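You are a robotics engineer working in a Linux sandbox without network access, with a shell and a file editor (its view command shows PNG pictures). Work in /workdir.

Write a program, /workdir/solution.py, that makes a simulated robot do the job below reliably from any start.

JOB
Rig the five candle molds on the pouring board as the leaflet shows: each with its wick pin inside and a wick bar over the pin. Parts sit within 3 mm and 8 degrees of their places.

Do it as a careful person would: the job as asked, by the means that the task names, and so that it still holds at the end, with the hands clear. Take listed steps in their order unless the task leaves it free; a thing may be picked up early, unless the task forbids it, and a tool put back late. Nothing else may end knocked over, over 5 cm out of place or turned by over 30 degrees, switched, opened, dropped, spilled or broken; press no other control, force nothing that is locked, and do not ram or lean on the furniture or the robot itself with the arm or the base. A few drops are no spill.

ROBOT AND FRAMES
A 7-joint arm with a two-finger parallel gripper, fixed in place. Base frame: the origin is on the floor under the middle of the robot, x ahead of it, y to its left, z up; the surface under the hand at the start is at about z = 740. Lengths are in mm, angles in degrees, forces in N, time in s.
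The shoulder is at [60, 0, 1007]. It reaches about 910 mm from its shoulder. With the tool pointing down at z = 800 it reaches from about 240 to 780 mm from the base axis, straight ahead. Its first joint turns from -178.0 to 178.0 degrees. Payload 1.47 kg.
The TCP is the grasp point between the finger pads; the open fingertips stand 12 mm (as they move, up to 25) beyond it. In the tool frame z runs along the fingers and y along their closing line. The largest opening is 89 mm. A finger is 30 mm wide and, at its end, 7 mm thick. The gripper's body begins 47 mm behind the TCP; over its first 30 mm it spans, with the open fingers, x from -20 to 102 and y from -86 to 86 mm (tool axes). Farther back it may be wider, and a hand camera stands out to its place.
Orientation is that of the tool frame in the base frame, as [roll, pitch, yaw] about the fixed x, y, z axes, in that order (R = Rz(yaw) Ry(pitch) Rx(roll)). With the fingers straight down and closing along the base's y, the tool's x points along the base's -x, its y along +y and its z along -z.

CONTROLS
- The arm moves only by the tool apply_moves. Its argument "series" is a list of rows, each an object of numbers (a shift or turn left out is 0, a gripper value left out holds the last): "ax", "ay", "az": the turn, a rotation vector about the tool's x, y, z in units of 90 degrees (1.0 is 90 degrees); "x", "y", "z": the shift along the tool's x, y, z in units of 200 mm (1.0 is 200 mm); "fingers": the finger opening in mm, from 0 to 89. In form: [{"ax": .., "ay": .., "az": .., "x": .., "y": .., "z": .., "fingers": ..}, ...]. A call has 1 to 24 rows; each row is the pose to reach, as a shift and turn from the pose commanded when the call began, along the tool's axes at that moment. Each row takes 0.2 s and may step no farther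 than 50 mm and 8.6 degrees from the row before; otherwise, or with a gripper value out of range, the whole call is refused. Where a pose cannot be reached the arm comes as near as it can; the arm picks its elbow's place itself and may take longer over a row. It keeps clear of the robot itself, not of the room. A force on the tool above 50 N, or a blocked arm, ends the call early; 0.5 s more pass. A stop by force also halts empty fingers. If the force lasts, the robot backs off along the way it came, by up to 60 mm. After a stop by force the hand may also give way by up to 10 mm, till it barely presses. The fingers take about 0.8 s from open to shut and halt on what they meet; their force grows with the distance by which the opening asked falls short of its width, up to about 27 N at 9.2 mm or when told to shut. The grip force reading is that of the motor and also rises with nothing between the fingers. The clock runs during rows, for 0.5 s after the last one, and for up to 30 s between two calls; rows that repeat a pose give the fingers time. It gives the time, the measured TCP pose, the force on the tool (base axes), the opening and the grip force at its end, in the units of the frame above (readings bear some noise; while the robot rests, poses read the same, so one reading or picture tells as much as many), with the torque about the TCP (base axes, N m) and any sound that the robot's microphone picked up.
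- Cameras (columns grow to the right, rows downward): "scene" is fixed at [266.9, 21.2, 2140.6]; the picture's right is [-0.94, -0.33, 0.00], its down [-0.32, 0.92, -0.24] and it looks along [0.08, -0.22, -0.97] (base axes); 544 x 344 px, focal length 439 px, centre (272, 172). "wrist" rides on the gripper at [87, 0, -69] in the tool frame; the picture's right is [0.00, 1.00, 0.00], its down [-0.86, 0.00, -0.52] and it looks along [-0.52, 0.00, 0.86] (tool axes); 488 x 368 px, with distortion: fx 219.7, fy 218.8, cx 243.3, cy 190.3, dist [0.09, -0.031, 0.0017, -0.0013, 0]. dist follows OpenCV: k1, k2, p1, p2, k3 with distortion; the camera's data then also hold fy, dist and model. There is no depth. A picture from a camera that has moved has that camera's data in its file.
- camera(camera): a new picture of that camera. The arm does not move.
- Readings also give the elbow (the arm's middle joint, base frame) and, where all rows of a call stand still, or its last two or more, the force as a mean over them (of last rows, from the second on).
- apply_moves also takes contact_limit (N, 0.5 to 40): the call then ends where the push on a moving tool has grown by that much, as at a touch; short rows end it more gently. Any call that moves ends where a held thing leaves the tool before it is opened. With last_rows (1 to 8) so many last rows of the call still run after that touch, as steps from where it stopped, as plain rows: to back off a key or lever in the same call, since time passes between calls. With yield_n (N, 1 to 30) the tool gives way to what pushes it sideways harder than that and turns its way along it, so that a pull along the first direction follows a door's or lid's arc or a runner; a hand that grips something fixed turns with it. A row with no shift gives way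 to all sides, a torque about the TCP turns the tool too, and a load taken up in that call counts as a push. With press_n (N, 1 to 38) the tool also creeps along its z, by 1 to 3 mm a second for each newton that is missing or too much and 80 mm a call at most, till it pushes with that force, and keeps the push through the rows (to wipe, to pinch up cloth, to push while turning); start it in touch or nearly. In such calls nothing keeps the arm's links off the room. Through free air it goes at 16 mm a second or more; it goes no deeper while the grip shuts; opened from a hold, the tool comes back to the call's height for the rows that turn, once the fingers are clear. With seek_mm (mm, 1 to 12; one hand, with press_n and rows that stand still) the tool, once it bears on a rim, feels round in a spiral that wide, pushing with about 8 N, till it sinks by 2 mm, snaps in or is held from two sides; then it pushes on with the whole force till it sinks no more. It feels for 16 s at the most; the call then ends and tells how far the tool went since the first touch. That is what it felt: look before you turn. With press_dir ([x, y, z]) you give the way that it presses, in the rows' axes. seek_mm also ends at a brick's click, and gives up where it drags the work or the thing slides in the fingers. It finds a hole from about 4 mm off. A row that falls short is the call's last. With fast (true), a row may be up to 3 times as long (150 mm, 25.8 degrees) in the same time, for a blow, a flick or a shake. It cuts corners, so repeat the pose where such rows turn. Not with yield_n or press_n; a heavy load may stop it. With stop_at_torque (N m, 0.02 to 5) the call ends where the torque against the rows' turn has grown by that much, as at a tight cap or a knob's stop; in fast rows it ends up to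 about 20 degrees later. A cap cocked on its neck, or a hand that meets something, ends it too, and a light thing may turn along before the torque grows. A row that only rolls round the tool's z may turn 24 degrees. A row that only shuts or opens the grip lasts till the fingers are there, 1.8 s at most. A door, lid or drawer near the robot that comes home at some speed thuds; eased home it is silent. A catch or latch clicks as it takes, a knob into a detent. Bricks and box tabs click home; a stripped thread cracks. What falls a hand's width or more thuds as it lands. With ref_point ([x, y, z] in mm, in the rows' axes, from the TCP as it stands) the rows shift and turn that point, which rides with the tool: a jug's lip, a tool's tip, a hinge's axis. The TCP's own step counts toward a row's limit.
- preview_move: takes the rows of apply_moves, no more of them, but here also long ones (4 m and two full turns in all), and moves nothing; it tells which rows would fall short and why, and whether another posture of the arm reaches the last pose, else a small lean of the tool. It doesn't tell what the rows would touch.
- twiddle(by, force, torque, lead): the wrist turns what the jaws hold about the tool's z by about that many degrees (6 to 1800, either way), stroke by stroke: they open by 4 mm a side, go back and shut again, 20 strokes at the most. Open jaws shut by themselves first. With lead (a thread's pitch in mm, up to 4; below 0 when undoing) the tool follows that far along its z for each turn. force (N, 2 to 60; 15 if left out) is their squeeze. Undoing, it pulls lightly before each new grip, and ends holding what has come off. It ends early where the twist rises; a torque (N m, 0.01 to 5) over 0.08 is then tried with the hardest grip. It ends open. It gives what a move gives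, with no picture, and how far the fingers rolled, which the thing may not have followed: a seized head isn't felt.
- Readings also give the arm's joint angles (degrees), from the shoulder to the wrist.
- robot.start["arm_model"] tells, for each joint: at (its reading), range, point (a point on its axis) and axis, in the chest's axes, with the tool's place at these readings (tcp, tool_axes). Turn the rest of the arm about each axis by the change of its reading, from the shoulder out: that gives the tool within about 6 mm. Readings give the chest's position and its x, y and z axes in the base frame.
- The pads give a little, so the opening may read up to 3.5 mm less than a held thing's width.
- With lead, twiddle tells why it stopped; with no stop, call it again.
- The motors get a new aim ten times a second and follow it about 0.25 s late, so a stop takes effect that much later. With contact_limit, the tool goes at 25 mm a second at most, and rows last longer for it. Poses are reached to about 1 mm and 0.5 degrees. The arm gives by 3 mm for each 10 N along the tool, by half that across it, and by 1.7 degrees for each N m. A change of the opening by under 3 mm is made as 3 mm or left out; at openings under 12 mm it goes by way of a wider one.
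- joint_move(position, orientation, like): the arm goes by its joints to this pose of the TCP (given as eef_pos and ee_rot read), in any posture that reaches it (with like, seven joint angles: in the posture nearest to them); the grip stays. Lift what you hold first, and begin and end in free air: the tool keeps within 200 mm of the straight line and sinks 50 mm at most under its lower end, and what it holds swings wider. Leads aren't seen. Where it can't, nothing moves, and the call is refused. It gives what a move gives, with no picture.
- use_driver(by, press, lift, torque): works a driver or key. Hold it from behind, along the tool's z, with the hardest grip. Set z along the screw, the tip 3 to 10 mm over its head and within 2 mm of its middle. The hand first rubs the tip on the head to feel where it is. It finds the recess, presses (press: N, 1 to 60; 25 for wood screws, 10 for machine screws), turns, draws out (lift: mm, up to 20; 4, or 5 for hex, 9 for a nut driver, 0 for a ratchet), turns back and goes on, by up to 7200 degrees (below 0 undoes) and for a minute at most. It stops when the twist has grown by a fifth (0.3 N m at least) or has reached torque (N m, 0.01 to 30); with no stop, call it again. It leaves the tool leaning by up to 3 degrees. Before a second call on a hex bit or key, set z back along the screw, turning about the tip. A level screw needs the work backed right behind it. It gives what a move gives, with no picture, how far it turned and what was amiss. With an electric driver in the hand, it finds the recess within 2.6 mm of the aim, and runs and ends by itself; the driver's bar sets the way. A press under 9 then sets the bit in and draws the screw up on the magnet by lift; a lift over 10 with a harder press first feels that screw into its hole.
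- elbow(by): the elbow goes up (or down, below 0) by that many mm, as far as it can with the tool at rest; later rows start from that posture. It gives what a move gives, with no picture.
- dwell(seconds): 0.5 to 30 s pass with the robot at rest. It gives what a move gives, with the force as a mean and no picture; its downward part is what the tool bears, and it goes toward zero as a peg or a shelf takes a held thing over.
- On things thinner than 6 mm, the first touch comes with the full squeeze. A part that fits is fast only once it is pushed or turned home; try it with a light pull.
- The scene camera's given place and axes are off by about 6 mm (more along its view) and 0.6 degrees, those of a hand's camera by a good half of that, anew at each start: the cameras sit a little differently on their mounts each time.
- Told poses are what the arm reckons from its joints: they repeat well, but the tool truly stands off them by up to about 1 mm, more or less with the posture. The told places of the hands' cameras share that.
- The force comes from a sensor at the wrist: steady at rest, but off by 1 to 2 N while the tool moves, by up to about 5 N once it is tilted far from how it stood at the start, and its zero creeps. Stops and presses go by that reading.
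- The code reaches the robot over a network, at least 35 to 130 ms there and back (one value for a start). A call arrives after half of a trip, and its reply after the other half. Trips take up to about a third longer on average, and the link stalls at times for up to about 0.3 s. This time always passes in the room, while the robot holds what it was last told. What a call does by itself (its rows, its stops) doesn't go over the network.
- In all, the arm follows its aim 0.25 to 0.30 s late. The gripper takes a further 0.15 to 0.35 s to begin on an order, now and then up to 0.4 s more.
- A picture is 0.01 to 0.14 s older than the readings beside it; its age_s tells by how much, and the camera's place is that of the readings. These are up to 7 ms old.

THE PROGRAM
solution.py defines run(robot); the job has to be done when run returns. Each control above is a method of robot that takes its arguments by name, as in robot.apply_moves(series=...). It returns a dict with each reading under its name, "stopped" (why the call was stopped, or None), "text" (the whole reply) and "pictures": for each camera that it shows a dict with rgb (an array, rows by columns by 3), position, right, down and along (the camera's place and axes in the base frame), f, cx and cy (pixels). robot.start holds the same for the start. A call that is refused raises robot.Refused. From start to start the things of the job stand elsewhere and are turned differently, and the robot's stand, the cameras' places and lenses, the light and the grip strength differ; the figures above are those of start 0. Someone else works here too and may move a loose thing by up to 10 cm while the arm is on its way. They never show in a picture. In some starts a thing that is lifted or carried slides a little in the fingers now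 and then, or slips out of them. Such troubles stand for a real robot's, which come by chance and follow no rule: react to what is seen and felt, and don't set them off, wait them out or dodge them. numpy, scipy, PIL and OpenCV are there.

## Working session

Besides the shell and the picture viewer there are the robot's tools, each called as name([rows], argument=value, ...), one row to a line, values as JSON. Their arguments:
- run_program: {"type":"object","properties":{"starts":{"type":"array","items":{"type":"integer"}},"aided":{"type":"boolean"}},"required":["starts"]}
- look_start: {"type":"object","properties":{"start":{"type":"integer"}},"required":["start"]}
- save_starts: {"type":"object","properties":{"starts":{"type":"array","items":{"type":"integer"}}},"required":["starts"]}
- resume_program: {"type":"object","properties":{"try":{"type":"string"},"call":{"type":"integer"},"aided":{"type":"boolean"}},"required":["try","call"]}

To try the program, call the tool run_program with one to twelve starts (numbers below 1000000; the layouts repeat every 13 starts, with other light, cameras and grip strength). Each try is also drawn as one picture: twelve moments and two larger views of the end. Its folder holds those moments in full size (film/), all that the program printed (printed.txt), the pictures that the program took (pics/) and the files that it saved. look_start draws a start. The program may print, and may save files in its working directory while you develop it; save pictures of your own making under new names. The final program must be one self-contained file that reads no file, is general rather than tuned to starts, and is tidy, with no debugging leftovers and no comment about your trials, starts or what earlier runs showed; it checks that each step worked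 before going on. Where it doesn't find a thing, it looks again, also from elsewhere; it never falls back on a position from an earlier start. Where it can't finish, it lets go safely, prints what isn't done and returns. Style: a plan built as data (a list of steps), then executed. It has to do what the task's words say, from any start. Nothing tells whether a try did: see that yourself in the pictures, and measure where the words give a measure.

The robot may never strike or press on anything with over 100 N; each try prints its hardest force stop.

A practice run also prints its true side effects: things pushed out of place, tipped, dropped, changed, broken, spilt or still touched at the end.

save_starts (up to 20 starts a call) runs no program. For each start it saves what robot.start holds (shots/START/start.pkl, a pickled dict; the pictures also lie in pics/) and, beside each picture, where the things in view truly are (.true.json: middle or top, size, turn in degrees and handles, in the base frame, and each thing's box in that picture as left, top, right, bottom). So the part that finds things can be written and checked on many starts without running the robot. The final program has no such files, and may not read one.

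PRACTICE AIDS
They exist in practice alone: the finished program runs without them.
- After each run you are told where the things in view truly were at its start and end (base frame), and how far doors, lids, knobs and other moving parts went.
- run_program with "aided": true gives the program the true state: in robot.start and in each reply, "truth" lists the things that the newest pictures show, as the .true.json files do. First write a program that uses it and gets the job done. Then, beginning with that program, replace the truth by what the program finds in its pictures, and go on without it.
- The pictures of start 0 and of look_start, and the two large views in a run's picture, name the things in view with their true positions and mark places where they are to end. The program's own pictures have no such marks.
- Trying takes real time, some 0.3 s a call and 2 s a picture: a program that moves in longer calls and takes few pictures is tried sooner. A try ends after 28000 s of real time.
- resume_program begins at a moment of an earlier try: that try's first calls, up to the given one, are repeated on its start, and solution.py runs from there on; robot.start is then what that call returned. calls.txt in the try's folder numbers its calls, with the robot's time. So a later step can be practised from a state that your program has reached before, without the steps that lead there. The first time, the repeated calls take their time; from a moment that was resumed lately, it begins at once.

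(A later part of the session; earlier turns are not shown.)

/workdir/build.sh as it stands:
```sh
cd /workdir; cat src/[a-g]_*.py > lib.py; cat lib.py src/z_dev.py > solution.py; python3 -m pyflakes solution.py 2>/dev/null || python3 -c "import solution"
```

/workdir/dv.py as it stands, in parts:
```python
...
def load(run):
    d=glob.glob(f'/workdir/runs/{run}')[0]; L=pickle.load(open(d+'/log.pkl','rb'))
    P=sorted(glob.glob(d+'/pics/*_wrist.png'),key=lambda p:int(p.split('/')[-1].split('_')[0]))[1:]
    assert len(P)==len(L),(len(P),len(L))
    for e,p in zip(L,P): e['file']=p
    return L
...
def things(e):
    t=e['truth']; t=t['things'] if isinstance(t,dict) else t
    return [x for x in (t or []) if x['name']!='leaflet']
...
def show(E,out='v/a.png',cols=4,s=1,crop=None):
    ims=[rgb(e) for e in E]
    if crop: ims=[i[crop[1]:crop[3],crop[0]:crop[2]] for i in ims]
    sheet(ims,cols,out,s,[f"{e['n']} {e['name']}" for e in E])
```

```bash
cd /workdir && cat src/f_plan.py src/g_job.py src/z_dev.py
```

```text
# ------------------------------------------------------------------------------------------------
# Choosing grasps and ways
# ------------------------------------------------------------------------------------------------

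# grip is the pose of the tool in the part's frame. A grasp that is not snug lets the part turn
# in the fingers, so it only serves to bring the part to a better spot.
Grasp = namedtuple("Grasp", "grip width opening snug cost")
SNUG_DIRECTIONS = {"bar": {90: 0.0, 270: 0.0, 0: 3.0, 180: 3.0}, "oval": {90: 0.0, 270: 0.0},
                   **{shape: dict.fromkeys(faces, 0.0) for shape, (_, faces) in POLYGONS.items()}}
LEANS = (0, 10, -10, 20, -20, 30, -30, 40, 50, 60)
TIP_GAP, CARRY, RELEASE = 3.0, 128.0, 9.0
REGRASP_COST = 10.0


def lowest(tool, opening):
    return apply(tool, box_corners((-15, -opening / 2 - 7, 0),
                                   (15, opening / 2 + 7, fingertip(opening))))[:, 2].min()


def variants(kind, matrix):
    """The poses of a part that look the same as this one."""
    return [matrix @ level(0, 0, 0, yaw) for yaw in range(0, 360, SYMMETRY[kind] or 15)]


class Planner:
    """Weighs poses of the tool by reach and by the room around the hand."""

    def __init__(self, arm, bench):
        self.arm, self.bench = arm, bench

    def room(self, tool, opening, obstacles, held=None):
        """The least distance from the hand, the forearm and a held part to anything else."""
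        boxes = finger_boxes(opening) + HAND_BOXES
        if held is not None:
            boxes.append((held.min(0), held.max(0)))
        low, high = np.array(boxes).transpose(1, 0, 2)[:, :, None]
        local = apply(inverse(tool), obstacles[:, :3])
        near = (abs(local[:, :2] - [25, 0]) < 130).all(1) & (local[:, 2] < 130)
        gaps = np.maximum(np.maximum(low - local[near], local[near] - high), 0)
        hand = (np.sqrt((gaps ** 2).sum(2).min(0)) - obstacles[near, 3]).min(initial=50)
        elbow, wrist, _ = self.arm.posture(tool)
        links = wrist + np.outer([0, 0.2, 0.4, 0.6], elbow - wrist)
        forearm = np.linalg.norm(obstacles[::3, None, :3] - links, axis=2).min() - 75
        corners = apply(tool, HAND_CORNERS)
        table = min(corners[:, 2].min(), wrist[2] - 70) - self.bench.table
        wall = apply(inverse(self.bench.leaflet), corners)[:, 1].min() + LEAFLET_DEPTH
        return min(hand, forearm, table, wall)

    def raised(self, tool, held=None):
        """The pose straight above at which fingers and held part pass over everything."""
        bottom = lowest(tool, 17.0)
        if held is not None:
            bottom = min(bottom, apply(tool, held)[:, 2].min())
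        return shifted(tool, UP * max(self.bench.table + CARRY - bottom, 0))

    def cost(self, tool, opening, obstacles, held):
        """How awkward a pose is to go down to; infinite where it can't be done."""
        twist, *tilt = self.arm.coordinates(tool)[3:]
        if abs(twist) + 0.7 * np.linalg.norm(tilt) > 140:
            return np.inf
        spare = min(self.arm.posture(each).spare for each in (tool, self.raised(tool, held)))
        room = self.room(tool, opening, obstacles) if spare > 6 else 0
        if room < 2:
            return np.inf
        return (twist / 100) ** 2 + (max(40 - spare, 0) / 17) ** 2 + (max(14 - room, 0) / 4) ** 2

    def grasps(self, part, bench=None):
        """All ways to take a part, the easiest first."""
        kind, points, found = part.kind, surface(part.kind), []
        obstacles = (bench or self.bench).obstacles(part)
        around = dict.fromkeys(range(0, 360, 15), 0.0)
        snug = SNUG_DIRECTIONS.get(kind, around)
        anchor = apply(part.pose, UP * {"pin": 64.0, "bar": 0.0}.get(kind, MOLD_HEIGHT - BITE))
        for direction, lean in product({**around, **snug}, LEANS):
            within = points[(abs(points @ heading(direction + 90)) < 18)
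                            & (points[:, 2] > (DISC_TOP if kind == "pin" else -1))]
            width = np.ptp(within @ heading(direction))
            if direction not in snug and kind == "bar" and abs(wrap(direction - 90, 180)) > 30:
                continue
            axes = leaning(bearing(part.pose[:3, 0]) + direction + 90, lean)
            tool = pose(anchor - axes[:, 2] * (fingertip(width) - BITE), axes)
            tips = lowest(tool, width if direction in snug else 17.0)
            tool = shifted(tool, UP * max(part.pose[2, 3] + TIP_GAP - tips, 0))
            grip = inverse(part.pose) @ tool
            held = apply(inverse(grip), points)
            base = (lean / 22) ** 2 + snug.get(direction, 4.0)
            for margin, extra in ((22, 0.0), (12, 1.5)):
                opening = min(width + margin, 88)
                cost = base + extra + self.cost(tool, opening, obstacles, held)
                if cost < np.inf:
                    found.append(Grasp(grip, width, opening, direction in snug, cost))
        return sorted(found, key=lambda grasp: grasp.cost)

    def best_goal(self, part, grasp, goals, seat=None):
        """The easiest of several poses to put a held part in, with its cost."""
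        held = apply(inverse(grasp.grip), surface(part.kind))
        obstacles = self.bench.obstacles(part, seat)
        return min(((self.cost(goal @ grasp.grip, grasp.width + RELEASE, obstacles, held), goal)
                    for goal in goals), key=lambda item: item[0], default=(np.inf, None))

    def spots(self, part):
        """Poses on free spots of the table in front of the board, from near to far."""
        others = self.bench.obstacles(part)[:, :2]
        places = apply(self.bench.board, grid((-300, 130, 0), (300, 290, 0), 40))
        places = [place for place in places
                  if 380 < np.linalg.norm((place - self.arm.shoulder)[:2]) < 640
                  and np.linalg.norm(others - place[:2], axis=1).min() > 70]
        places.sort(key=lambda place: np.linalg.norm(place - part.pose[:3, 3]))
        return [level(*place, yaw) for place in places[:3] for yaw in range(0, 360, 30)]

    def best_grasp(self, part, step=None):
        """The easiest grasp that brings a part to its place, or to a free spot, with its cost."""
        best, spots = (np.inf, None), self.spots(part)
        for grasp in self.grasps(part):
            if step and grasp.snug and grasp.cost < best[0]:
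                goals = variants(part.kind, self.bench.place_of(step))
                cost = grasp.cost + self.best_goal(part, grasp, goals, step.seat)[0]
                best = min(best, (cost, grasp), key=lambda item: item[0])
            if grasp.cost + REGRASP_COST < best[0]:
                cost = grasp.cost + REGRASP_COST + self.best_goal(part, grasp, spots)[0]
                best = min(best, (cost, grasp), key=lambda item: item[0])
        return best

    def cramped(self, part, steps):
        """Whether a part will be hard to take once these steps are done."""
        later = Bench(self.bench.board, self.bench.leaflet)
        later.rigged = {step: Part(step.kind, later.place_of(step)) for step in steps}
        now, then = (min((grasp.cost for grasp in self.grasps(part, bench) if grasp.snug), default=np.inf)
                     for bench in (Bench(later.board, later.leaflet), later))
        return then > now + 3

    def route(self, target, opening, held=None):
        """Waypoints of a clear way from where the tool is to a pose in free air."""
        obstacles, start = self.bench.obstacles(), self.arm.tool
        halfway = (self.arm.coordinates(start) + self.arm.coordinates(target)) / 2
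        inward = -heading(self.arm.outward(halfway[:3]))
        ways = [[target]]
        for back, up in ((70, 0), (70, 60), (150, 60), (220, 120)):
            shift = np.r_[back * inward + up * UP, np.zeros(4)]
            ways.append([self.arm.from_coordinates(halfway + shift), target])
            ways.append([shifted(start, shift[:3]), shifted(target, shift[:3]), target])
        needed = min(12, *(self.room(end, opening, obstacles, held) - 1 for end in (start, target)))
        for way in ways:
            if all(self.arm.posture(tool).spare > 2
                   and self.room(tool, opening, obstacles, held) > needed
                   for tool in self.arm.through(way, 25.0)):
                return way
        raise Trouble("there is no clear way")

# ------------------------------------------------------------------------------------------------
# The job
# ------------------------------------------------------------------------------------------------

Step = namedtuple("Step", "kind seat")
BOARD_VIEWS = [(-90, 0), (-90, -25), (0, 0), (0, 25), (90, 0), (90, 25)]
TABLE_VIEWS = [(-300, 170), (0, 170), (300, 170), (300, -60), (0, -60), (-300, -60)]


class Job:
    def __init__(self, robot):
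        self.robot, self.arm = robot, Arm(robot)
        self.bench = self.planner = None

    def survey(self):
        arm = self.arm
        _, board = guess_board(View(self.robot.start["pictures"]["scene"]), arm.shoulder, 900, 6)
        first = arm.viewpoint(board[:3, 3], 360, 0, 10, 10)
        arm.unwind(first)
        arm.move(first, opening=0)
        views = [arm.look()]
        _, guess = guess_board(views[0], board[:3, 3], 350, 3)
        board = max((fit_board(views[0], guess @ level(0, 0, 0, yaw)) for yaw in (0, 180)),
                    key=lambda fit: fit.support).pose
        for twist, lean in BOARD_VIEWS:
            arm.move(arm.viewpoint(board[:3, 3] + UP * 30, 230, twist, lean, 20))
            views.append(arm.look())
        for x, y in TABLE_VIEWS:
            arm.move(arm.viewpoint(apply(board, [x, y, 0]), 330, 0, 20, 20))
            arm.lift_elbow()
            views.append(arm.look())
        fits = [(view, fit_board(view, board)) for view in views]
        fits = [(view, fit.pose) for view, fit in fits if fit.support > 0.45 and fit.seen > 0.3]
        arm.mount, board, miss = calibrate(*zip(*fits))
        for view in views:
            view.camera = view.told @ arm.mount
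        self.bench = Bench(board, find_leaflet(views[-3:], board))
        self.planner = Planner(arm, self.bench)
        for view in views[-6:]:
            self.bench.note(view, 1.0)
        log("survey", board[:3, 3].round(1), round(miss, 2), len(self.bench.loose))

    def travel(self, target, opening=None, held=None):
        room = self.arm.opening if opening is None else max(opening, self.arm.opening)
        self.arm.move(*self.planner.route(target, room, held), opening=opening)
        self.arm.lift_elbow()

    def choose(self, parts, step):
        options = [(*self.planner.best_grasp(part, step), part) for part in parts]
        if not options:
            raise Trouble("no part")
        cost, grasp, part = min(options, key=lambda option: option[0])
        if grasp is None:
            raise Trouble("no grasp")
        log("choose", part.kind, apply(inverse(self.bench.board), part.pose[:3, 3]).round(), round(cost, 1), len(parts))
        return part, grasp

    def pick(self, part, grasp, step):
        arm, bench, planner = self.arm, self.bench, self.planner
        self.travel(planner.raised(part.pose @ grasp.grip), 70)
        mark("hover", part)
        view = arm.look()
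        part.trust = 0.0
        bench.note(view)
        near = [other for other in bench.loose if overlapping(part.kind, part.pose, other.kind, other.pose)]
        if [other.kind for other in near] != [part.kind]:
            raise Trouble("the part is not where it was")
        part = near[0]
        fit = fit_standing(view, part.kind, part.pose, view.free)
        log("hover", step, round(fit.support, 2), round(fit.seen, 2), (fit.pose - part.pose)[:3, 3].round(1))
        if fit.support < 0.4:
            bench.loose.remove(part)
            raise Trouble("the part is not confirmed")
        part.pose = fit.pose
        part, grasp = self.choose([part], step)
        tool = part.pose @ grasp.grip
        log("grasp", arm.coordinates(tool)[3:].round(), round(grasp.width), grasp.snug)
        self.travel(planner.raised(tool), grasp.opening)
        short = arm.feel(tool, 8, 6)
        mark("around", part)
        view = arm.look()
        fit = fit_standing(view, part.kind, part.pose, view.free if part.kind == "pin" else view.whole)
        log("around", round(short, 1), round(fit.support, 2), round(fit.seen, 2), (fit.pose - part.pose)[:3, 3].round(1))
        if short > 3 or fit.support < 0.3 and fit.seen > 0.3:
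            raise Trouble("the part is not between the fingers")
        arm.grip(0)
        mark("closed", part)
        view = arm.look()
        yaws = [0] if grasp.snug else range(-45, 46, 5)
        fit = max((fit_standing(view, part.kind, part.pose @ level(0, 0, 0, yaw), view.free if part.kind == "pin" else view.whole) for yaw in yaws), key=lambda fit: fit.support)
        log("closed", arm.opening, arm.reading["grasp_force"], round(fit.support, 2), round(fit.seen, 2), (fit.pose - part.pose)[:3, 3].round(1))
        if arm.opening < 2:
            raise Trouble("missed")
        if fit.support > 0.4:
            part.pose = fit.pose
        bench.loose.remove(part)
        grasp = grasp._replace(grip=inverse(part.pose) @ arm.tool, width=arm.opening)
        held = apply(inverse(grasp.grip), surface(part.kind))
        arm.move(planner.raised(arm.tool, held), step=20)
        return part, grasp

    def watch(self, part, grasp, name, goal):
        """Looks how the part sits in the fingers now."""
        mark(name, part, grasp, goal)
        view = self.arm.look()
        expected = self.arm.tool @ inverse(grasp.grip)
        fit = fit_held(view, part.kind, expected)
        slid = np.linalg.norm(view.project(fit.pose[:3, 3]) - view.project(expected[:3, 3]))
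        log(name, round(fit.support, 2), round(slid, 1), (fit.pose - expected)[:3, 3].round(1))
        if fit.support > 0.45 and slid > 0.7:
            grasp = grasp._replace(grip=inverse(fit.pose) @ self.arm.tool)
        part.pose = self.arm.tool @ inverse(grasp.grip)
        return grasp, view

    def put(self, part, grasp, step):
        arm, bench, planner = self.arm, self.bench, self.planner
        held = apply(inverse(grasp.grip), surface(part.kind))
        cost = np.inf
        if step and grasp.snug:
            cost, goal = planner.best_goal(part, grasp, variants(part.kind, bench.place_of(step)), step.seat)
        direct = cost < REGRASP_COST
        if not direct:
            cost, goal = planner.best_goal(part, grasp, planner.spots(part))
        self.travel(planner.raised(goal @ grasp.grip, held), None, held)
        grasp, view = self.watch(part, grasp, "over", goal)
        gap = {"bar": 28, "pin": 11}.get(part.kind, 15) if direct else 10
        for attempt in range(4):
            short = arm.feel(shifted(goal @ grasp.grip, UP * gap), 8, 5)
            grasp, view = self.watch(part, grasp, "low", goal)
            tool = goal @ grasp.grip
            arm.move(shifted(tool, UP * gap), step=10)
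            depth = min(3, lowest(tool, arm.opening) - goal[2, 3] - 1.2)
            arm.feel(shifted(tool, -UP * depth), 1.2, 4)
            touched = bool(arm.reading["stopped"])
            grasp, view = self.watch(part, grasp, "down", goal)
            height = part.pose[2, 3] - goal[2, 3]
            log("height", direct, round(short, 1), round(height, 1), touched, arm.reading["ft_force"], arm.opening)
            if arm.opening < 2:
                raise Trouble("lost")
            if height < 3.8:
                break
            arm.move(shifted(arm.tool, UP * max(gap - height, 4)), step=10)
        else:
            raise Trouble("does not go in")
        arm.grip(arm.opening + (7 if part.kind == "bar" else RELEASE + 2))
        arm.move(planner.raised(arm.tool), step=15)
        arm.move(shifted(arm.tool, UP * 25), opening=70)
        part.pose = goal
        mark("left", part, grasp, goal)
        view = arm.look()
        fit = fit_standing(view, part.kind, goal, view.free)
        log("left", round(fit.support, 2), round(fit.seen, 2), (inverse(goal) @ fit.pose)[:3, 3].round(1), round(bearing((inverse(goal) @ fit.pose)[:3, 0]), 1))
        if direct:
            bench.rigged[step] = part
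        else:
            bench.loose.append(part)

    def recover(self, trouble):
        log("TROUBLE", trouble, apply(inverse(self.bench.board), self.arm.tool[:3, 3]).round())
        self.robot.dwell(seconds=1.5)
        mark("trouble")
        self.arm.look()
        self.arm.grip(self.arm.opening + 10)
        self.arm.move(shifted(self.planner.raised(self.arm.tool), UP * 30))
        self.arm.grip(80)
        mark("trouble2")
        self.bench.note(self.arm.look())

    def rig(self, step):
        for _ in range(4):
            try:
                part, grasp = self.choose([part for part in self.bench.loose if part.kind == step.kind], step)
                self.put(*self.pick(part, grasp, step), step)
            except Trouble as trouble:
                self.recover(trouble)
            if step in self.bench.rigged:
                return True

    def make_room(self, steps):
        for _ in range(6):
            parts = [part for part in self.bench.loose if part.kind != "pin" and self.planner.cramped(
                part, [step for step in steps if step.kind != "bar" and step.kind != part.kind])]
            if not parts:
                return
            try:
                self.put(*self.pick(*self.choose(parts, None), None), None)
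            except Trouble as trouble:
                self.recover(trouble)


def run(robot):
    job = Job(robot)
    job.survey()
    steps = [Step(kind or seat, seat) for kind in ("pin", None, "bar") for seat in SEATS]
    job.make_room(steps)
    for step in steps:
        if not job.rig(step):
            break

# ---- development only ----
import pickle as _pickle, time as _time
_LOG, _TEXT, _MARK, _JOB = [], [], [None], [None]
def log(*a):
    _TEXT.append(f"[{_N[0]}] " + " ".join(str(x) for x in a))
def mark(name, part=None, grasp=None, goal=None):
    _MARK[0] = dict(name=name, kind=part and part.kind, part=part and part.pose.copy(), grip=grasp and grasp.grip.copy(), goal=goal)
_N = [0]
class _Robot:
    def __init__(self, robot): self._r, self.start, self.Refused, self.last = robot, robot.start, robot.Refused, robot.start
    def __getattr__(self, name):
        f = getattr(self._r, name)
        def call(**k):
            r = f(**k); _N[0] += 1
            if "eef_pos" in r:
                self.last = r
                if r["stopped"] and "as was asked" not in str(r["stopped"]) or "sound" in r["text"]: log("  !", r["stopped"], r.get("sound"), "width", r["gripper_width"])
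            if name == "elbow": log("  elbow", np.round(r["joint angles"][:3]), r["stopped"])
            if name == "camera":
                job = _JOB[0]
                _LOG.append(dict(n=_N[0], pic=r["pictures"][k["camera"]], truth=r.get("truth"), tool=job.arm.tool, opening=job.arm.opening, mount=job.arm.mount,
                                 board=job.bench and job.bench.board, leaflet=job.bench and job.bench.leaflet, reading={a: b for a, b in self.last.items() if a not in ("pictures", "truth", "arm_model")}, **(_MARK[0] or dict(name="look"))))
                _MARK[0] = None
            return r
        return call
_run, _init = run, Job.__init__
def _new_init(self, robot):
    _JOB[0] = self; _init(self, robot)
Job.__init__ = _new_init
def run(robot):
    try:
        _run(_Robot(robot))
    finally:
        open("log.txt", "w").write("\n".join(_TEXT) + "\n")
        for e in _LOG: e["pic"] = {k: v for k, v in e["pic"].items() if k != "rgb"}
        _pickle.dump(_LOG, open("log.pkl", "wb"))
```

```bash
cd /workdir && cat p1.py p2.py dv.py e1.py; ls runs; ls runs/008_start0; ls v | tail -20
```

```text
from lib import *; import pickle,json,time,sys
def kind_of(n): return {'wick pin':'pin','wick bar':'bar','hexagonal mold':'hexagon'}.get(n,n.split()[0])
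class R: pass
YAW0={'square':0,'hexagon':0,'diamond':0,'oval':0}
def world(s):
    r=R(); r.start=pickle.load(open(f'shots/{s}/start.pkl','rb')); arm=Arm(r)
    T=json.load(open(f'shots/{s}/pics/000_scene.true.json'))['things']
    try: b,lf=pickle.load(open(f'w{s}.pkl','rb'))
    except:
        D=pickle.load(open(f'runs/005_start{s}/log.pkl','rb')); b=D['board']
        V=[View(e['pic'],np.eye(4),e['tool'],e['opening']) for e in D['log']]
        F=[fit_board(v,D['board']) for v in V]; ok=[i for i,f in enumerate(F) if f.support>.45 and f.seen>.3]
        mount,b,miss=calibrate([V[i] for i in ok],[F[i].pose for i in ok])
        V=[View(e['pic'],mount,e['tool'],e['opening']) for e in D['log']]
        lf=find_leaflet(V[7:10],b); pickle.dump((b,lf),open(f'w{s}.pkl','wb'))
    B=Bench(b,lf); B.loose=[Part(kind_of(t['name']),level(*t['centre'][:2],b[2,3],t['yaw'])) for t in T if t['name']!='leaflet']
    return arm,B
if __name__=='__main__':
  for s in range(12):
    arm,B=world(s); P=Planner(arm,B); out=[]; t=time.time()
    for st in [Step(k or seat,seat) for k in ('pin',None,'bar') for seat in SEATS]:
        c=[(P.best_grasp(p,st),p) for p in B.loose if p.kind==st.kind]
        (cost,g),p=min(c,key=lambda x:x[0][0])
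        q=apply(inverse(B.board),p.pose[:3,3])
        if cost>6:
            if g is None: out.append(f'{st.kind}@{q[0]:.0f},{q[1]:.0f} NONE')
            else:
                tool=p.pose@g.grip; co=arm.coordinates(tool)
                out.append(f'{st.kind}@{q[0]:.0f},{q[1]:.0f} c{cost:.0f}/{g.cost:.0f} tw{co[3]:.0f} ln{-co[5]:.0f} w{g.width:.0f} {"" if g.snug else "askew"} room{P.room(tool,g.opening,B.obstacles(p)):.0f} sp{arm.posture(tool).spare:.0f}')
        B.loose.remove(p); p.pose=B.place_of(st); B.rigged[st]=p
    print(s,round(time.time()-t),'s',' | '.join(out))
from p1 import *
steps=[Step(k or seat,seat) for k in ('pin',None,'bar') for seat in SEATS]
for s in range(12):
    arm,B=world(s); P=Planner(arm,B); t=time.time()
    c=[p for p in B.loose if p.kind!='pin' and P.cramped(p,[st for st in steps if st.kind not in('bar',p.kind)])]
    print(s,round(time.time()-t),[(p.kind,*apply(inverse(B.board),p.pose[:3,3])[:2].round().astype(int).tolist(),round(float(P.best_grasp(p)[0]),1)) for p in c])
from lib import *; from sheet import sheet; import pickle,glob,json,sys
np.set_printoptions(suppress=True,linewidth=200,precision=2)
def kind_of(n): return {'wick pin':'pin','wick bar':'bar','hexagonal mold':'hexagon'}.get(n,n.split()[0])
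def load(run):
    d=glob.glob(f'/workdir/runs/{run}')[0]; L=pickle.load(open(d+'/log.pkl','rb'))
    P=sorted(glob.glob(d+'/pics/*_wrist.png'),key=lambda p:int(p.split('/')[-1].split('_')[0]))[1:]
    assert len(P)==len(L),(len(P),len(L))
    for e,p in zip(L,P): e['file']=p
    return L
def rgb(e): return cv2.imread(e['file'])[...,::-1].copy()
def view(e,mount=None): return View({**e['pic'],'rgb':rgb(e)},e['mount'] if mount is None else mount,e['tool'],e['opening'])
def things(e):
    t=e['truth']; t=t['things'] if isinstance(t,dict) else t
    return [x for x in (t or []) if x['name']!='leaflet']
def expected(e): return e['tool']@inverse(e['grip']) if e.get('grip') is not None and e['name']!='left' else e['part']
def true_of(e):
    c=middle(e['kind'],expected(e)); T=[t for t in things(e) if kind_of(t['name'])==e['kind']]
    return min(T,key=lambda t:np.linalg.norm(t['centre']-c)) if T else None
def draw(im,v,pts,col=(0,255,255),s=1):
    for p in v.project(pts): cv2.circle(im,tuple(np.round(((p+.5)*s-.5)*16).astype(int)),8,col,-1,cv2.LINE_AA,4)
def show(E,out='v/a.png',cols=4,s=1,crop=None):
    ims=[rgb(e) for e in E]
    if crop: ims=[i[crop[1]:crop[3],crop[0]:crop[2]] for i in ims]
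    sheet(ims,cols,out,s,[f"{e['n']} {e['name']}" for e in E])
from dv import *
for run in sys.argv[1:]:
    L=load(run); print('==',run); line=''
    for e in L[13:]:
        if not e.get('kind'): continue
        t=true_of(e)
        if e['name']=='hover': print(line); line=f"{e['n']:3d} {e['kind'][:5]:5s}"
        if t is None: line+=f" {e['name'][:2]}:none"; continue
        X=expected(e); d=t['centre']-middle(e['kind'],X); R=turn(UP*bearing(e['tool'][:3,0])); d=R.T@d
        yaw=wrap(t['yaw']-bearing(X[:3,0]),SYMMETRY[e['kind']] or 1e-9)
        line+=f" {e['name'][:3]}:{d[0]:4.1f},{d[1]:4.1f},{d[2]:4.1f}"+(f" y{yaw:.0f}" if abs(yaw)>1.5 else '')+(f" T{t['tilt']}" if t['tilt'] else '')
    print(line)
002_start0
003_start6
004_start0
005_start0
005_start1
005_start10
005_start11
005_start2
005_start3
005_start4
005_start5
005_start6
005_start7
005_start8
005_start9
006_start4
007_start0
008_start0
008_start1
008_start2
008_start3
calls.txt
film
film.png
log.pkl
log.txt
pics
printed.txt
solution.py
a.png
b.png
ov0.png
ov1.png
ov2.png
ov3.png
s0.png
w0.png
```

View /workdir/start0/pics/000_scene.png

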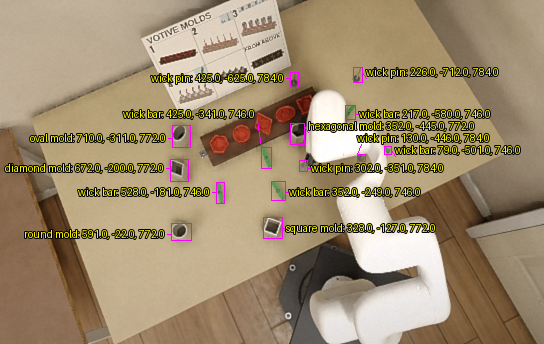

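```bash
cd /workdir && sh build.sh && timeout 560 python3 p1.py
```

```text
0 14 s 
1 16 s bar@-300,-169 c7/7 tw32 ln40 w15  room49 sp9
2 15 s 
3 16 s bar@-2,-93 c21/11 tw29 ln10 w31 askew room3 sp69
4 15 s bar@-192,-108 c22/12 tw-54 ln20 w31 askew room5 sp44 | bar@28,75 NONE
5 15 s bar@-47,-97 c9/9 tw-53 ln10 w15  room3 sp50
6 16 s 
7 15 s round@264,-200 c17/15 tw-39 ln50 w48  room3 sp20 | bar@77,-100 c19/9 tw39 ln10 w31 askew room5 sp57
8 16 s bar@-138,-99 c6/6 tw78 ln-0 w15  room12 sp21
9 11 s diamond@367,-111 c14/4 tw-12 ln40 w41  room50 sp26
10 12 s oval@241,-89 c16/6 tw1 ln20 w56 askew room36 sp39 | bar@-16,-96 c14/13 tw16 ln10 w67  room2 sp36
11 12 s bar@-97,-98 c16/6 tw22 ln10 w22 askew room8 sp83
```

run_program(starts=[0,2,4,5], aided=true)

```text
start 0: the program ran to its end; ended at 362 s after 213 calls; force stops 0; side effects: none; picture: runs/009_start0/film.png
truly, at the start (base frame, mm): wick pin middle [302.0, -351.0, 784.0], turned 156.0 degrees; wick pin middle [226.0, -712.0, 784.0], turned -151.0 degrees; wick pin middle [250.0, -446.0, 784.0], turned 103.0 degrees; wick pin middle [425.0, -625.0, 784.0], turned -65.0 degrees; wick pin middle [130.0, -446.0, 784.0], turned 8.0 degrees; hexagonal mold middle [352.0, -445.0, 772.0], turned -174.0 degrees; round mold middle [591.0, -22.0, 772.0], turned 112.0 degrees; diamond mold middle [672.0, -200.0, 772.0], turned -128.0 degrees; oval mold middle [710.0, -311.0, 772.0], turned -93.0 degrees; square mold middle [328.0, -127.0, 772.0], turned 90.0 degrees; wick bar middle [425.0, -341.0, 746.0], turned -51.0 degrees; wick bar middle [528.0, -181.0, 746.0], turned 123.0 degrees; wick bar middle [217.0, -580.0, 746.0], turned 69.0 degrees; wick bar middle [352.0, -249.0, 746.0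], turned 140.0 degrees; wick bar middle [79.0, -501.0, 746.0], turned -11.0 degrees
truly, at the end (base frame, mm): wick pin middle [583.0, -328.0, 805.0], turned -107.0 degrees; wick pin middle [526.0, -384.0, 805.0], turned -52.0 degrees; hexagonal mold middle [352.0, -445.0, 772.0], turned -174.0 degrees; round mold middle [584.0, -81.0, 764.0], turned 170.0 degrees; diamond mold middle [470.0, -442.0, 793.0], turned -135.0 degrees; oval mold middle [414.0, -498.0, 793.0], turned -135.0 degrees; square mold middle [356.0, -554.0, 793.0], turned -46.0 degrees; wick bar middle [425.0, -341.0, 746.0], turned -51.0 degrees; wick bar middle [528.0, -181.0, 746.0], turned 123.0 degrees; wick bar middle [217.0, -580.0, 746.0], turned 69.0 degrees; wick bar middle [352.0, -249.0, 746.0], turned 140.0 degrees; wick bar middle [79.0, -501.0, 746.0], turned -11.0 degrees

start 2: the program ran to its end; ended at 241 s after 144 calls; force stops 0; side effects: none; picture: runs/009_start2/film.png
truly, at the start (base frame, mm): wick pin middle [348.0, -371.0, 784.0], turned 96.0 degrees; wick pin middle [263.0, -315.0, 784.0], turned 171.0 degrees; wick pin middle [295.0, -466.0, 784.0], turned -128.0 degrees; wick pin middle [271.0, -567.0, 784.0], turned 103.0 degrees; wick pin middle [411.0, -660.0, 784.0], turned 109.0 degrees; hexagonal mold middle [724.0, -197.0, 772.0], turned -109.0 degrees; round mold middle [831.0, -151.0, 772.0], turned -85.0 degrees; diamond mold middle [531.0, 14.0, 772.0], turned -156.0 degrees; oval mold middle [583.0, -122.0, 772.0], turned -149.0 degrees; square mold middle [699.0, -334.0, 772.0], turned 85.0 degrees; wick bar middle [603.0, -453.0, 746.0], turned 80.0 degrees; wick bar middle [259.0, -231.0, 746.0], turned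 90.0 degrees; wick bar middle [141.0, -422.0, 746.0], turned 96.0 degrees; wick bar middle [460.0, -178.0, 746.0], turned -36.0 degrees; wick bar middle [166.0, -616.0, 746.0], turned -111.0 degrees
truly, at the end (base frame, mm): wick pin middle [505.0, -406.0, 805.0], turned 96.0 degrees; wick pin middle [392.0, -519.0, 805.0], turned 171.0 degrees; wick pin middle [503.0, -479.0, 763.0], turned -113.0 degrees; wick pin middle [448.0, -462.0, 805.0], turned 132.0 degrees; wick pin middle [561.0, -349.0, 805.0], turned 140.0 degrees; hexagonal mold middle [724.0, -197.0, 772.0], turned -109.0 degrees; round mold middle [831.0, -151.0, 772.0], turned -85.0 degrees; diamond mold middle [531.0, 14.0, 772.0], turned -156.0 degrees; oval mold middle [583.0, -122.0, 772.0], turned -149.0 degrees; square mold middle [699.0, -334.0, 772.0], turned 85.0 degrees; wick bar middle [603.0, -453.0, 746.0], turned 80.0 degrees; wick bar middle [259.0, -231.0, 746.0], turned 90.0 degrees; wick bar middle [141.0, -422.0, 746.0], turned 96.0 degrees; wick bar middle [460.0, -178.0, 746.0], turned -36.0 degrees; wick bar middle [166.0, -616.0, 746.0], turned -111.0 degrees; leaflet middle [676.0, -582.0, 873.0], turned -136.0 degrees

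start 4: the program ran to its end; ended at 691 s after 385 calls; force stops 0; side effects: none; picture: runs/009_start4/film.png
truly, at the start (base frame, mm): wick pin middle [838.0, -363.0, 784.0], turned -50.0 degrees; wick pin middle [502.0, -118.0, 784.0], turned -109.0 degrees; wick pin middle [616.0, -419.0, 784.0], turned 3.0 degrees; wick pin middle [434.0, -166.0, 784.0], turned -174.0 degrees; wick pin middle [447.0, -236.0, 784.0], turned -6.0 degrees; hexagonal mold middle [430.0, -68.0, 772.0], turned 10.0 degrees; round mold middle [795.0, 298.0, 772.0], turned -140.0 degrees; diamond mold middle [495.0, 186.0, 772.0], turned 176.0 degrees; oval mold middle [755.0, 102.0, 772.0], turned -98.0 degrees; square mold middle [740.0, -21.0, 772.0], turned -94.0 degrees; wick bar middle [569.0, -2.0, 746.0], turned -65.0 degrees; wick bar middle [510.0, -255.0, 746.0], turned 141.0 degrees; wick bar middle [447.0, -352.0, 746.0], turned 64.0 degrees; wick bar middle [515.0, 5.0, 746.0], turned -76.0 degrees; wick bar middle [752.0, -223.0, 746.0], turned -102.0 degrees
truly, at the end (base frame, mm): wick pin middle [644.0, 130.0, 805.0], turned -20.0 degrees; wick pin middle [643.0, -190.0, 805.0], turned -109.0 degrees; wick pin middle [644.0, 50.0, 805.0], turned 33.0 degrees; wick pin middle [644.0, -30.0, 805.0], turned -143.0 degrees; wick pin middle [644.0, -110.0, 805.0], turned 14.0 degrees; hexagonal mold middle [644.0, 130.0, 793.0], turned 91.0 degrees; round mold middle [644.0, 50.0, 793.0], turned -95.0 degrees; diamond mold middle [644.0, -30.0, 793.0], turned 90.0 degrees; oval mold middle [644.0, -110.0, 793.0], turned 90.0 degrees; square mold middle [644.0, -191.0, 793.0], turned 180.0 degrees; wick bar middle [569.0, -2.0,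 746.0], turned -65.0 degrees; wick bar middle [644.0, -190.0, 832.0], turned 180.0 degrees; wick bar middle [644.0, -110.0, 832.0], turned -179.0 degrees; wick bar middle [645.0, 50.0, 832.0], turned 0.0 degrees; wick bar middle [645.0, -30.0, 832.0], turned 1.0 degrees; leaflet middle [893.0, -30.0, 873.0], turned -90.0 degrees

start 5: the program ran to its end; ended at 541 s after 320 calls; force stops 0; side effects: none; picture: runs/009_start5/film.png
truly, at the start (base frame, mm): wick pin middle [411.0, -768.0, 784.0], turned -44.0 degrees; wick pin middle [229.0, -403.0, 784.0], turned 92.0 degrees; wick pin middle [321.0, -461.0, 784.0], turned 154.0 degrees; wick pin middle [148.0, -660.0, 784.0], turned -53.0 degrees; wick pin middle [311.0, -682.0, 784.0], turned -138.0 degrees; hexagonal mold middle [581.0, -472.0, 772.0], turned -56.0 degrees; round mold middle [400.0, -353.0, 772.0], turned -101.0 degrees; diamond mold middle [657.0, -114.0, 772.0], turned -178.0 degrees; oval mold middle [501.0, -225.0, 772.0], turned -28.0 degrees; square mold middle [317.0, -191.0, 772.0], turned 50.0 degrees; wick bar middle [505.0, -542.0, 746.0], turned -103.0 degrees; wick bar middle [62.0, -554.0, 746.0], turned 27.0 degrees; wick bar middle [292.0, -308.0, 746.0], turned 24.0 degrees; wick bar middle [260.0, -487.0, 746.0], turned -24.0 degrees; wick bar middle [168.0, -409.0, 746.0], turned 139.0 degrees
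truly, at the end (base frame, mm): wick pin middle [583.0, -328.0, 805.0], turned -14.0 degrees; wick pin middle [470.0, -441.0, 805.0], turned -23.0 degrees; wick pin middle [526.0, -384.0, 805.0], turned -107.0 degrees; hexagonal mold middle [583.0, -328.0, 793.0], turned -14.0 degrees; round mold middle [526.0, -385.0, 793.0], turned -71.0 degrees; diamond mold middle [470.0, -441.0, 793.0], turned -135.0 degrees; oval mold middle [412.0, -497.0, 793.0], turned -135.0 degrees; square mold middle [356.0, -555.0, 793.0], turned -45.0 degrees; wick bar middle [583.0, -328.0, 832.0], turned -45.0 degrees; wick bar middle [413.0, -498.0, 832.0], turned 136.0 degrees; wick bar middle [470.0, -442.0, 832.0], turned -45.0 degrees; wick bar middle [526.0, -385.0, 832.0], turned -45.0 degrees; wick bar middle [357.0, -554.0, 832.0], turned 135.0 degrees; leaflet middle [645.0, -617.0, 873.0], turned -135.0 degrees
```

```bash
cd /workdir && tail -n 32 runs/009_start0/log.txt; echo; tail -n 40 runs/009_start2/log.txt; echo; grep -n -E "TROUBLE|!|elbow" runs/009_start4/log.txt runs/009_start5/log.txt
```

```text
[145] hover Step(kind='oval', seat='oval') 0.91 1.0 [ 0.   0.  -0.1]
[145] choose oval [262. -77.  -0.] 3.3 1
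[145] grasp [-68.   0. -30.   0.] 42 True
[148] around -0.2 0.68 1.0 [ 0.  -0.2 -0. ]
[150] closed 42.0 26.4 0.62 1.0 [ 0.4 -0.3 -0.2]
[153] over 0.76 0.1 [-0.1  0.   0.3]
[155] low 0.78 0.2 [-0.2  0.   0.1]
[158] down 0.8 0.2 [ 0.1  0.2 -0.5]
[158] height True -0.3 -0.0 True [-0.6, -1.1, -0.3] 42.0
[162] left 0.97 1.0 [ 0.4 -0.4 -0. ] 0.3
[162] choose diamond [313.  27.  -0.] 0.8 1
[164] hover Step(kind='diamond', seat='diamond') 0.68 1.0 [-0.1 -0.  -0.2]
[164] choose diamond [313.  27.  -0.] 0.8 1
[164] grasp [16.  0.  0.  0.] 41 True
[167] around -0.3 0.64 1.0 [-0.   0.2 -0.2]
[169] closed 41.2 26.9 0.85 1.0 [ 0.  -0.1 -0.1]
[172] over 0.74 0.1 [0.1 0.  0.2]
[174] low 0.84 0.5 [-0.5 -0.  -0.1]
[177] down 0.71 1.0 [-1.4  0.1 -0.9]
[177] height True 0.3 -1.2 True [-0.5, -0.2, -0.2] 40.8
[181] left 0.87 1.0 [ 0.1 -0.9 -0.2] -0.3
[181] choose round [383. 210.  -0.] 0.2 1
[183] hover Step(kind='round', seat='round') 0.69 1.0 [-0.1  0.  -0.2]
[183] choose round [382. 211.  -0.] 0.2 1
[183] grasp [2. 0. 0. 0.] 48 True
[186] around -0.9 0.62 1.0 [0.1 0.1 0.1]
[188] closed 48.4 26.7 0.78 1.0 [0.2 0.2 0.2]
[189]   ! stopped in row 6: the held thing left the tool; the commanded pose is now the measured one None width 28.8
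[189] TROUBLE the arm stopped short (stopped in row 6: the held thing left the tool; the commanded pose is now the measured one) [382. 211. 167.]
[195] TROUBLE no part [382. 211. 197.]
[201] TROUBLE no part [382. 211. 228.]
[207] TROUBLE no part [381. 211. 257.]

[55] closed 4.8 21.3 0.96 1.0 [-0.4 -0.3 -0. ]
[57]   ! stopped in row 6: the held thing left the tool; the commanded pose is now the measured one None width 0.0
[57] TROUBLE the arm stopped short (stopped in row 6: the held thing left the tool; the commanded pose is now the measured one) [-80.  -1. 204.]
[63] choose pin [-279.   52.   -0.] 0.0 3
[65] hover Step(kind='pin', seat='oval') 0.98 1.0 [-0.  0. -0.]
[65] choose pin [-279.   51.   -0.] 0.0 1
[65] grasp [-5.  0.  0.  0.] 4 True
[68] around 0.3 0.96 1.0 [-0.4 -0.4 -0. ]
[70] closed 4.8 21.7 0.96 1.0 [-1.1 -0.4 -0. ]
[73] over 0.95 0.4 [ 0.2  0.1 -0.4]
[75] low 0.91 0.4 [0.2 0.1 0.7]
[78] down 0.82 1.0 [-0.1  0.2  1.1]
[78] height True -0.8 1.0 True [0.0, -0.3, 0.0] 4.8
[82] left 0.82 1.0 [ 0.2 -0.1  0. ] -0.0
[82] choose pin [-87. 135.  -0.] 0.0 2
[84] hover Step(kind='pin', seat='diamond') 0.97 1.0 [-0. -0. -0.]
[84] choose pin [-86. 135.  -0.] 0.0 1
[84] grasp [7. 0. 0. 0.] 5 True
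[87] around -0.4 0.96 1.0 [-0.1 -0.1 -0.1]
[89] closed 4.8 21.1 0.95 1.0 [ 0.   0.2 -0.1]
[92] over 0.95 0.3 [-0.2  0.2  0. ]
[94] low 0.94 0.4 [ 0.4 -0.3  0.3]
[97] down 0.95 0.5 [0.3 0.1 0.9]
[97] height True -0.3 0.0 True [0.3, -0.3, 0.1] 4.8
[101] left 0.97 1.0 [-0.1 -0.1  0. ] -0.0
[101] choose pin [-246. -113.   -0.] 0.8 1
[103] hover Step(kind='pin', seat='round') 0.95 1.0 [ 0.  0. -0.]
[103] choose pin [-247. -113.   -0.] 0.8 1
[103] grasp [  2.   0. -20.   0.] 5 True
[106] around -0.7 0.9 1.0 [ 0.2  0.1 -0.1]
[108] closed 4.8 21.9 0.87 0.5 [ 0.1  0.1 -0. ]
[111] over 0.87 0.5 [ 0.  -0.1 -1.2]
[113] low 0.85 0.7 [ 0.3 -0.2 -0.7]
[116] down 0.86 0.4 [ 0.1 -0.2 -0.4]
[116] height True -0.1 0.1 True [0.1, -0.4, 0.4] 4.8
[120] left 0.98 1.0 [-0.1  0.5  0. ] -0.0
[120] TROUBLE no part [ 79.   5. 182.]
[126] TROUBLE no part [ 79.   5. 212.]
[132] TROUBLE no part [ 79.   4. 241.]
[138] TROUBLE no part [ 79.   4. 271.]

runs/009_start4/log.txt:1:[19]   elbow [-12. -38.   8.] None
runs/009_start4/log.txt:31:[74]   ! stopped in row 6: the held thing left the tool; the commanded pose is now the measured one None width 0.0
runs/009_start4/log.txt:32:[74] TROUBLE the arm stopped short (stopped in row 6: the held thing left the tool; the commanded pose is now the measured one) [-206.  196.  172.]
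runs/009_start4/log.txt:83:[165]   ! stopped in row 4: the held thing left the tool; the commanded pose is now the measured one None width 18.0
runs/009_start4/log.txt:84:[165] TROUBLE the arm stopped short (stopped in row 4: the held thing left the tool; the commanded pose is now the measured one) [-36. -68. 192.]
runs/009_start4/log.txt:101:[196] TROUBLE the part is not between the fingers [ 128. -111.   64.]
runs/009_start4/log.txt:130:[251]   elbow [-46.  20.  47.] None
runs/009_start4/log.txt:142:[271]   elbow [-10.  30.  29.] None
runs/009_start4/log.txt:192:[361] TROUBLE no grasp [ 80.  -4. 180.]
runs/009_start4/log.txt:193:[367] TROUBLE no grasp [ 80.  -3. 210.]
runs/009_start4/log.txt:194:[373] TROUBLE no grasp [ 80.  -4. 240.]
runs/009_start4/log.txt:195:[379] TROUBLE no grasp [ 80.  -4. 271.]
runs/009_start5/log.txt:1:[19]   elbow [-73. -37.  23.] None
runs/009_start5/log.txt:2:[22]   elbow [-45. -19.  31.] None
runs/009_start5/log.txt:82:[164]   elbow [-25.  38.  17.] None
```

View /workdir/runs/009_start0/film.png

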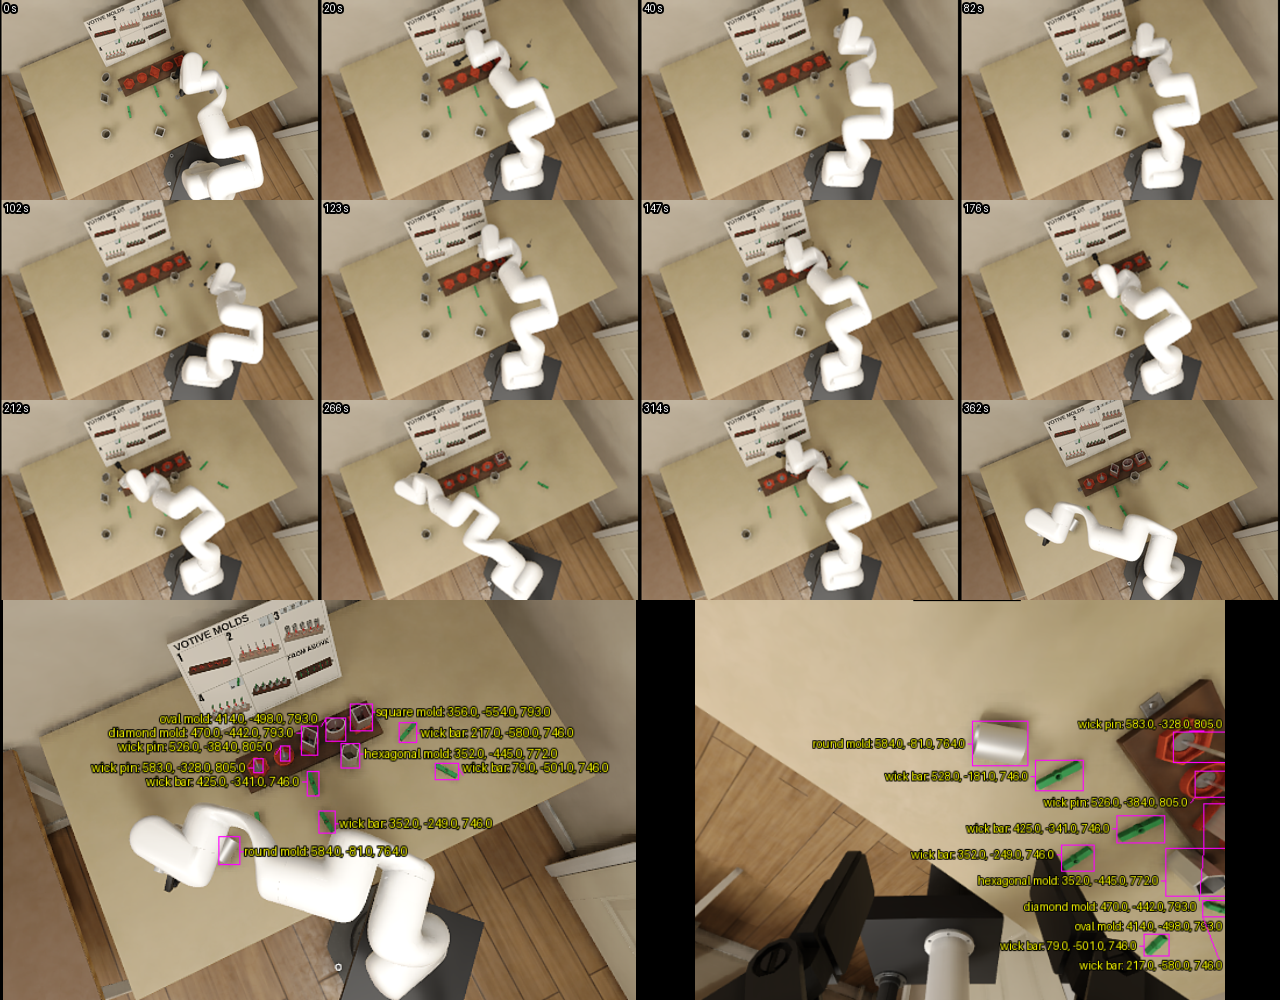

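```bash
cd /workdir && cat > s1.py <<'E'
from dv import *
E=[]
for run in sys.argv[1:]:
    L=load(run)
    for i,e in enumerate(L):
        if e['name']=='trouble' and L[i-1]['name'] not in('trouble2',):
            E+= [L[i-1],e,L[i+1]]
            print(run,e['n'],[ (t['name'],t['centre'],t.get('tilt'),t['yaw']) for t in things(L[i+1]) if t.get('tilt')])
show(E,'v/a.png',3)
E
python3 s1.py 009_start0 009_start2 009_start4; sed -n 50,58p runs/009_start2/calls.txt | cut -c1-250; sed -n 26,36p runs/009_start4/log.txt;  sed -n 78,108p runs/009_start4/log.txt
```

```text
009_start0 191 [('round mold', [584.0, -81.0, 764.0], 90, 170.0)]
009_start2 59 [('wick pin', [502.0, -479.0, 763.0], 110, -113.0)]
009_start2 122 [('wick pin', [503.0, -479.0, 763.0], 111, -113.0)]
009_start4 76 []
009_start4 167 []
009_start4 198 []
009_start4 363 []
50 96.1 s camera
51 99.6 s apply_moves
52 103.3 s apply_moves
53 103.3 s camera
54 105.2 s apply_moves
55 105.2 s camera
56 107.5 s apply_moves
57 109.3 s apply_moves
58 111.4 s dwell
[68] hover Step(kind='pin', seat='oval') 0.95 1.0 [ 0. -0.  0.]
[68] choose pin [-206.  196.    0.] 0.0 1
[68] grasp [1. 0. 0. 0.] 4 True
[71] around 0.4 0.92 1.0 [-0.  -0.1  0.1]
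[73] closed 4.8 26.3 0.9 1.0 [-0.3 -0.5  0.1]
[74]   ! stopped in row 6: the held thing left the tool; the commanded pose is now the measured one None width 0.0
[74] TROUBLE the arm stopped short (stopped in row 6: the held thing left the tool; the commanded pose is now the measured one) [-206.  196.  172.]
[80] choose pin [-207.  196.    0.] 0.0 4
[82] hover Step(kind='pin', seat='oval') 0.9 1.0 [-0. -0.  0.]
[82] choose pin [-207.  196.    0.] 0.0 1
[82] grasp [1. 0. 0. 0.] 4 True
[158] hover Step(kind='square', seat='square') 0.93 1.0 [-0.1 -0.  -0.1]
[158] choose square [  9. -96.  -0.] 0.7 1
[158] grasp [ -3.   0. -10.   0.] 44 True
[161] around 0.4 0.78 1.0 [ 0.2 -0.1  0.1]
[163] closed 43.9 27.7 0.78 1.0 [-0.1 -0.4  0.1]
[165]   ! stopped in row 4: the held thing left the tool; the commanded pose is now the measured one None width 18.0
[165] TROUBLE the arm stopped short (stopped in row 4: the held thing left the tool; the commanded pose is now the measured one) [-36. -68. 192.]
[171] choose square [-17. -84.  -0.] 0.7 1
[173] hover Step(kind='square', seat='square') 0.95 1.0 [-0.  0. -0.]
[173] choose square [-17. -84.  -0.] 0.7 1
[173] grasp [-11.   0. -10.   0.] 44 True
[176] around -0.2 0.82 1.0 [-0.5 -0.1  0.2]
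[178] closed 43.9 28.0 0.67 1.0 [-0.9 -1.   0.1]
[181] over 0.66 0.2 [-0.  -0.1  0.6]
[183] low 0.8 0.5 [-0.1 -0.5  0.3]
[186] down 0.81 2.2 [-0.2  2.4 -1. ]
[186] height True 0.6 -1.0 True [-0.7, 0.0, 0.2] 43.9
[190] left 0.96 1.0 [-0.3 -0.2 -0.1] -0.4
[190] choose oval [ 132. -111.   -0.] 4.2 1
[193] hover Step(kind='oval', seat='oval') 0.85 1.0 [-0.  -0.1 -0.2]
[193] choose oval [ 132. -111.   -0.] 4.5 1
[193] grasp [ 75.  -0. -20.   0.] 42 True
[196] around 0.6 0.0 1.0 [0. 0. 0.]
[196] TROUBLE the part is not between the fingers [ 128. -111.   64.]
[202] choose oval [ 192. -114.   -0.] 6.2 1
[204] hover Step(kind='oval', seat='oval') 0.86 1.0 [-0.  -0.1 -0.2]
[204] choose oval [ 193. -114.   -0.] 6.6 1
[204] grasp [ 70.  -0. -20.   0.] 42 True
[207] around -0.5 0.54 1.0 [-0.1 -1.  -0.1]
[209] closed 42.2 27.8 0.54 1.0 [-0.2 -0.9  0. ]
[213] over 0.72 3.7 [-0.3 -1.7 -3.9]
```

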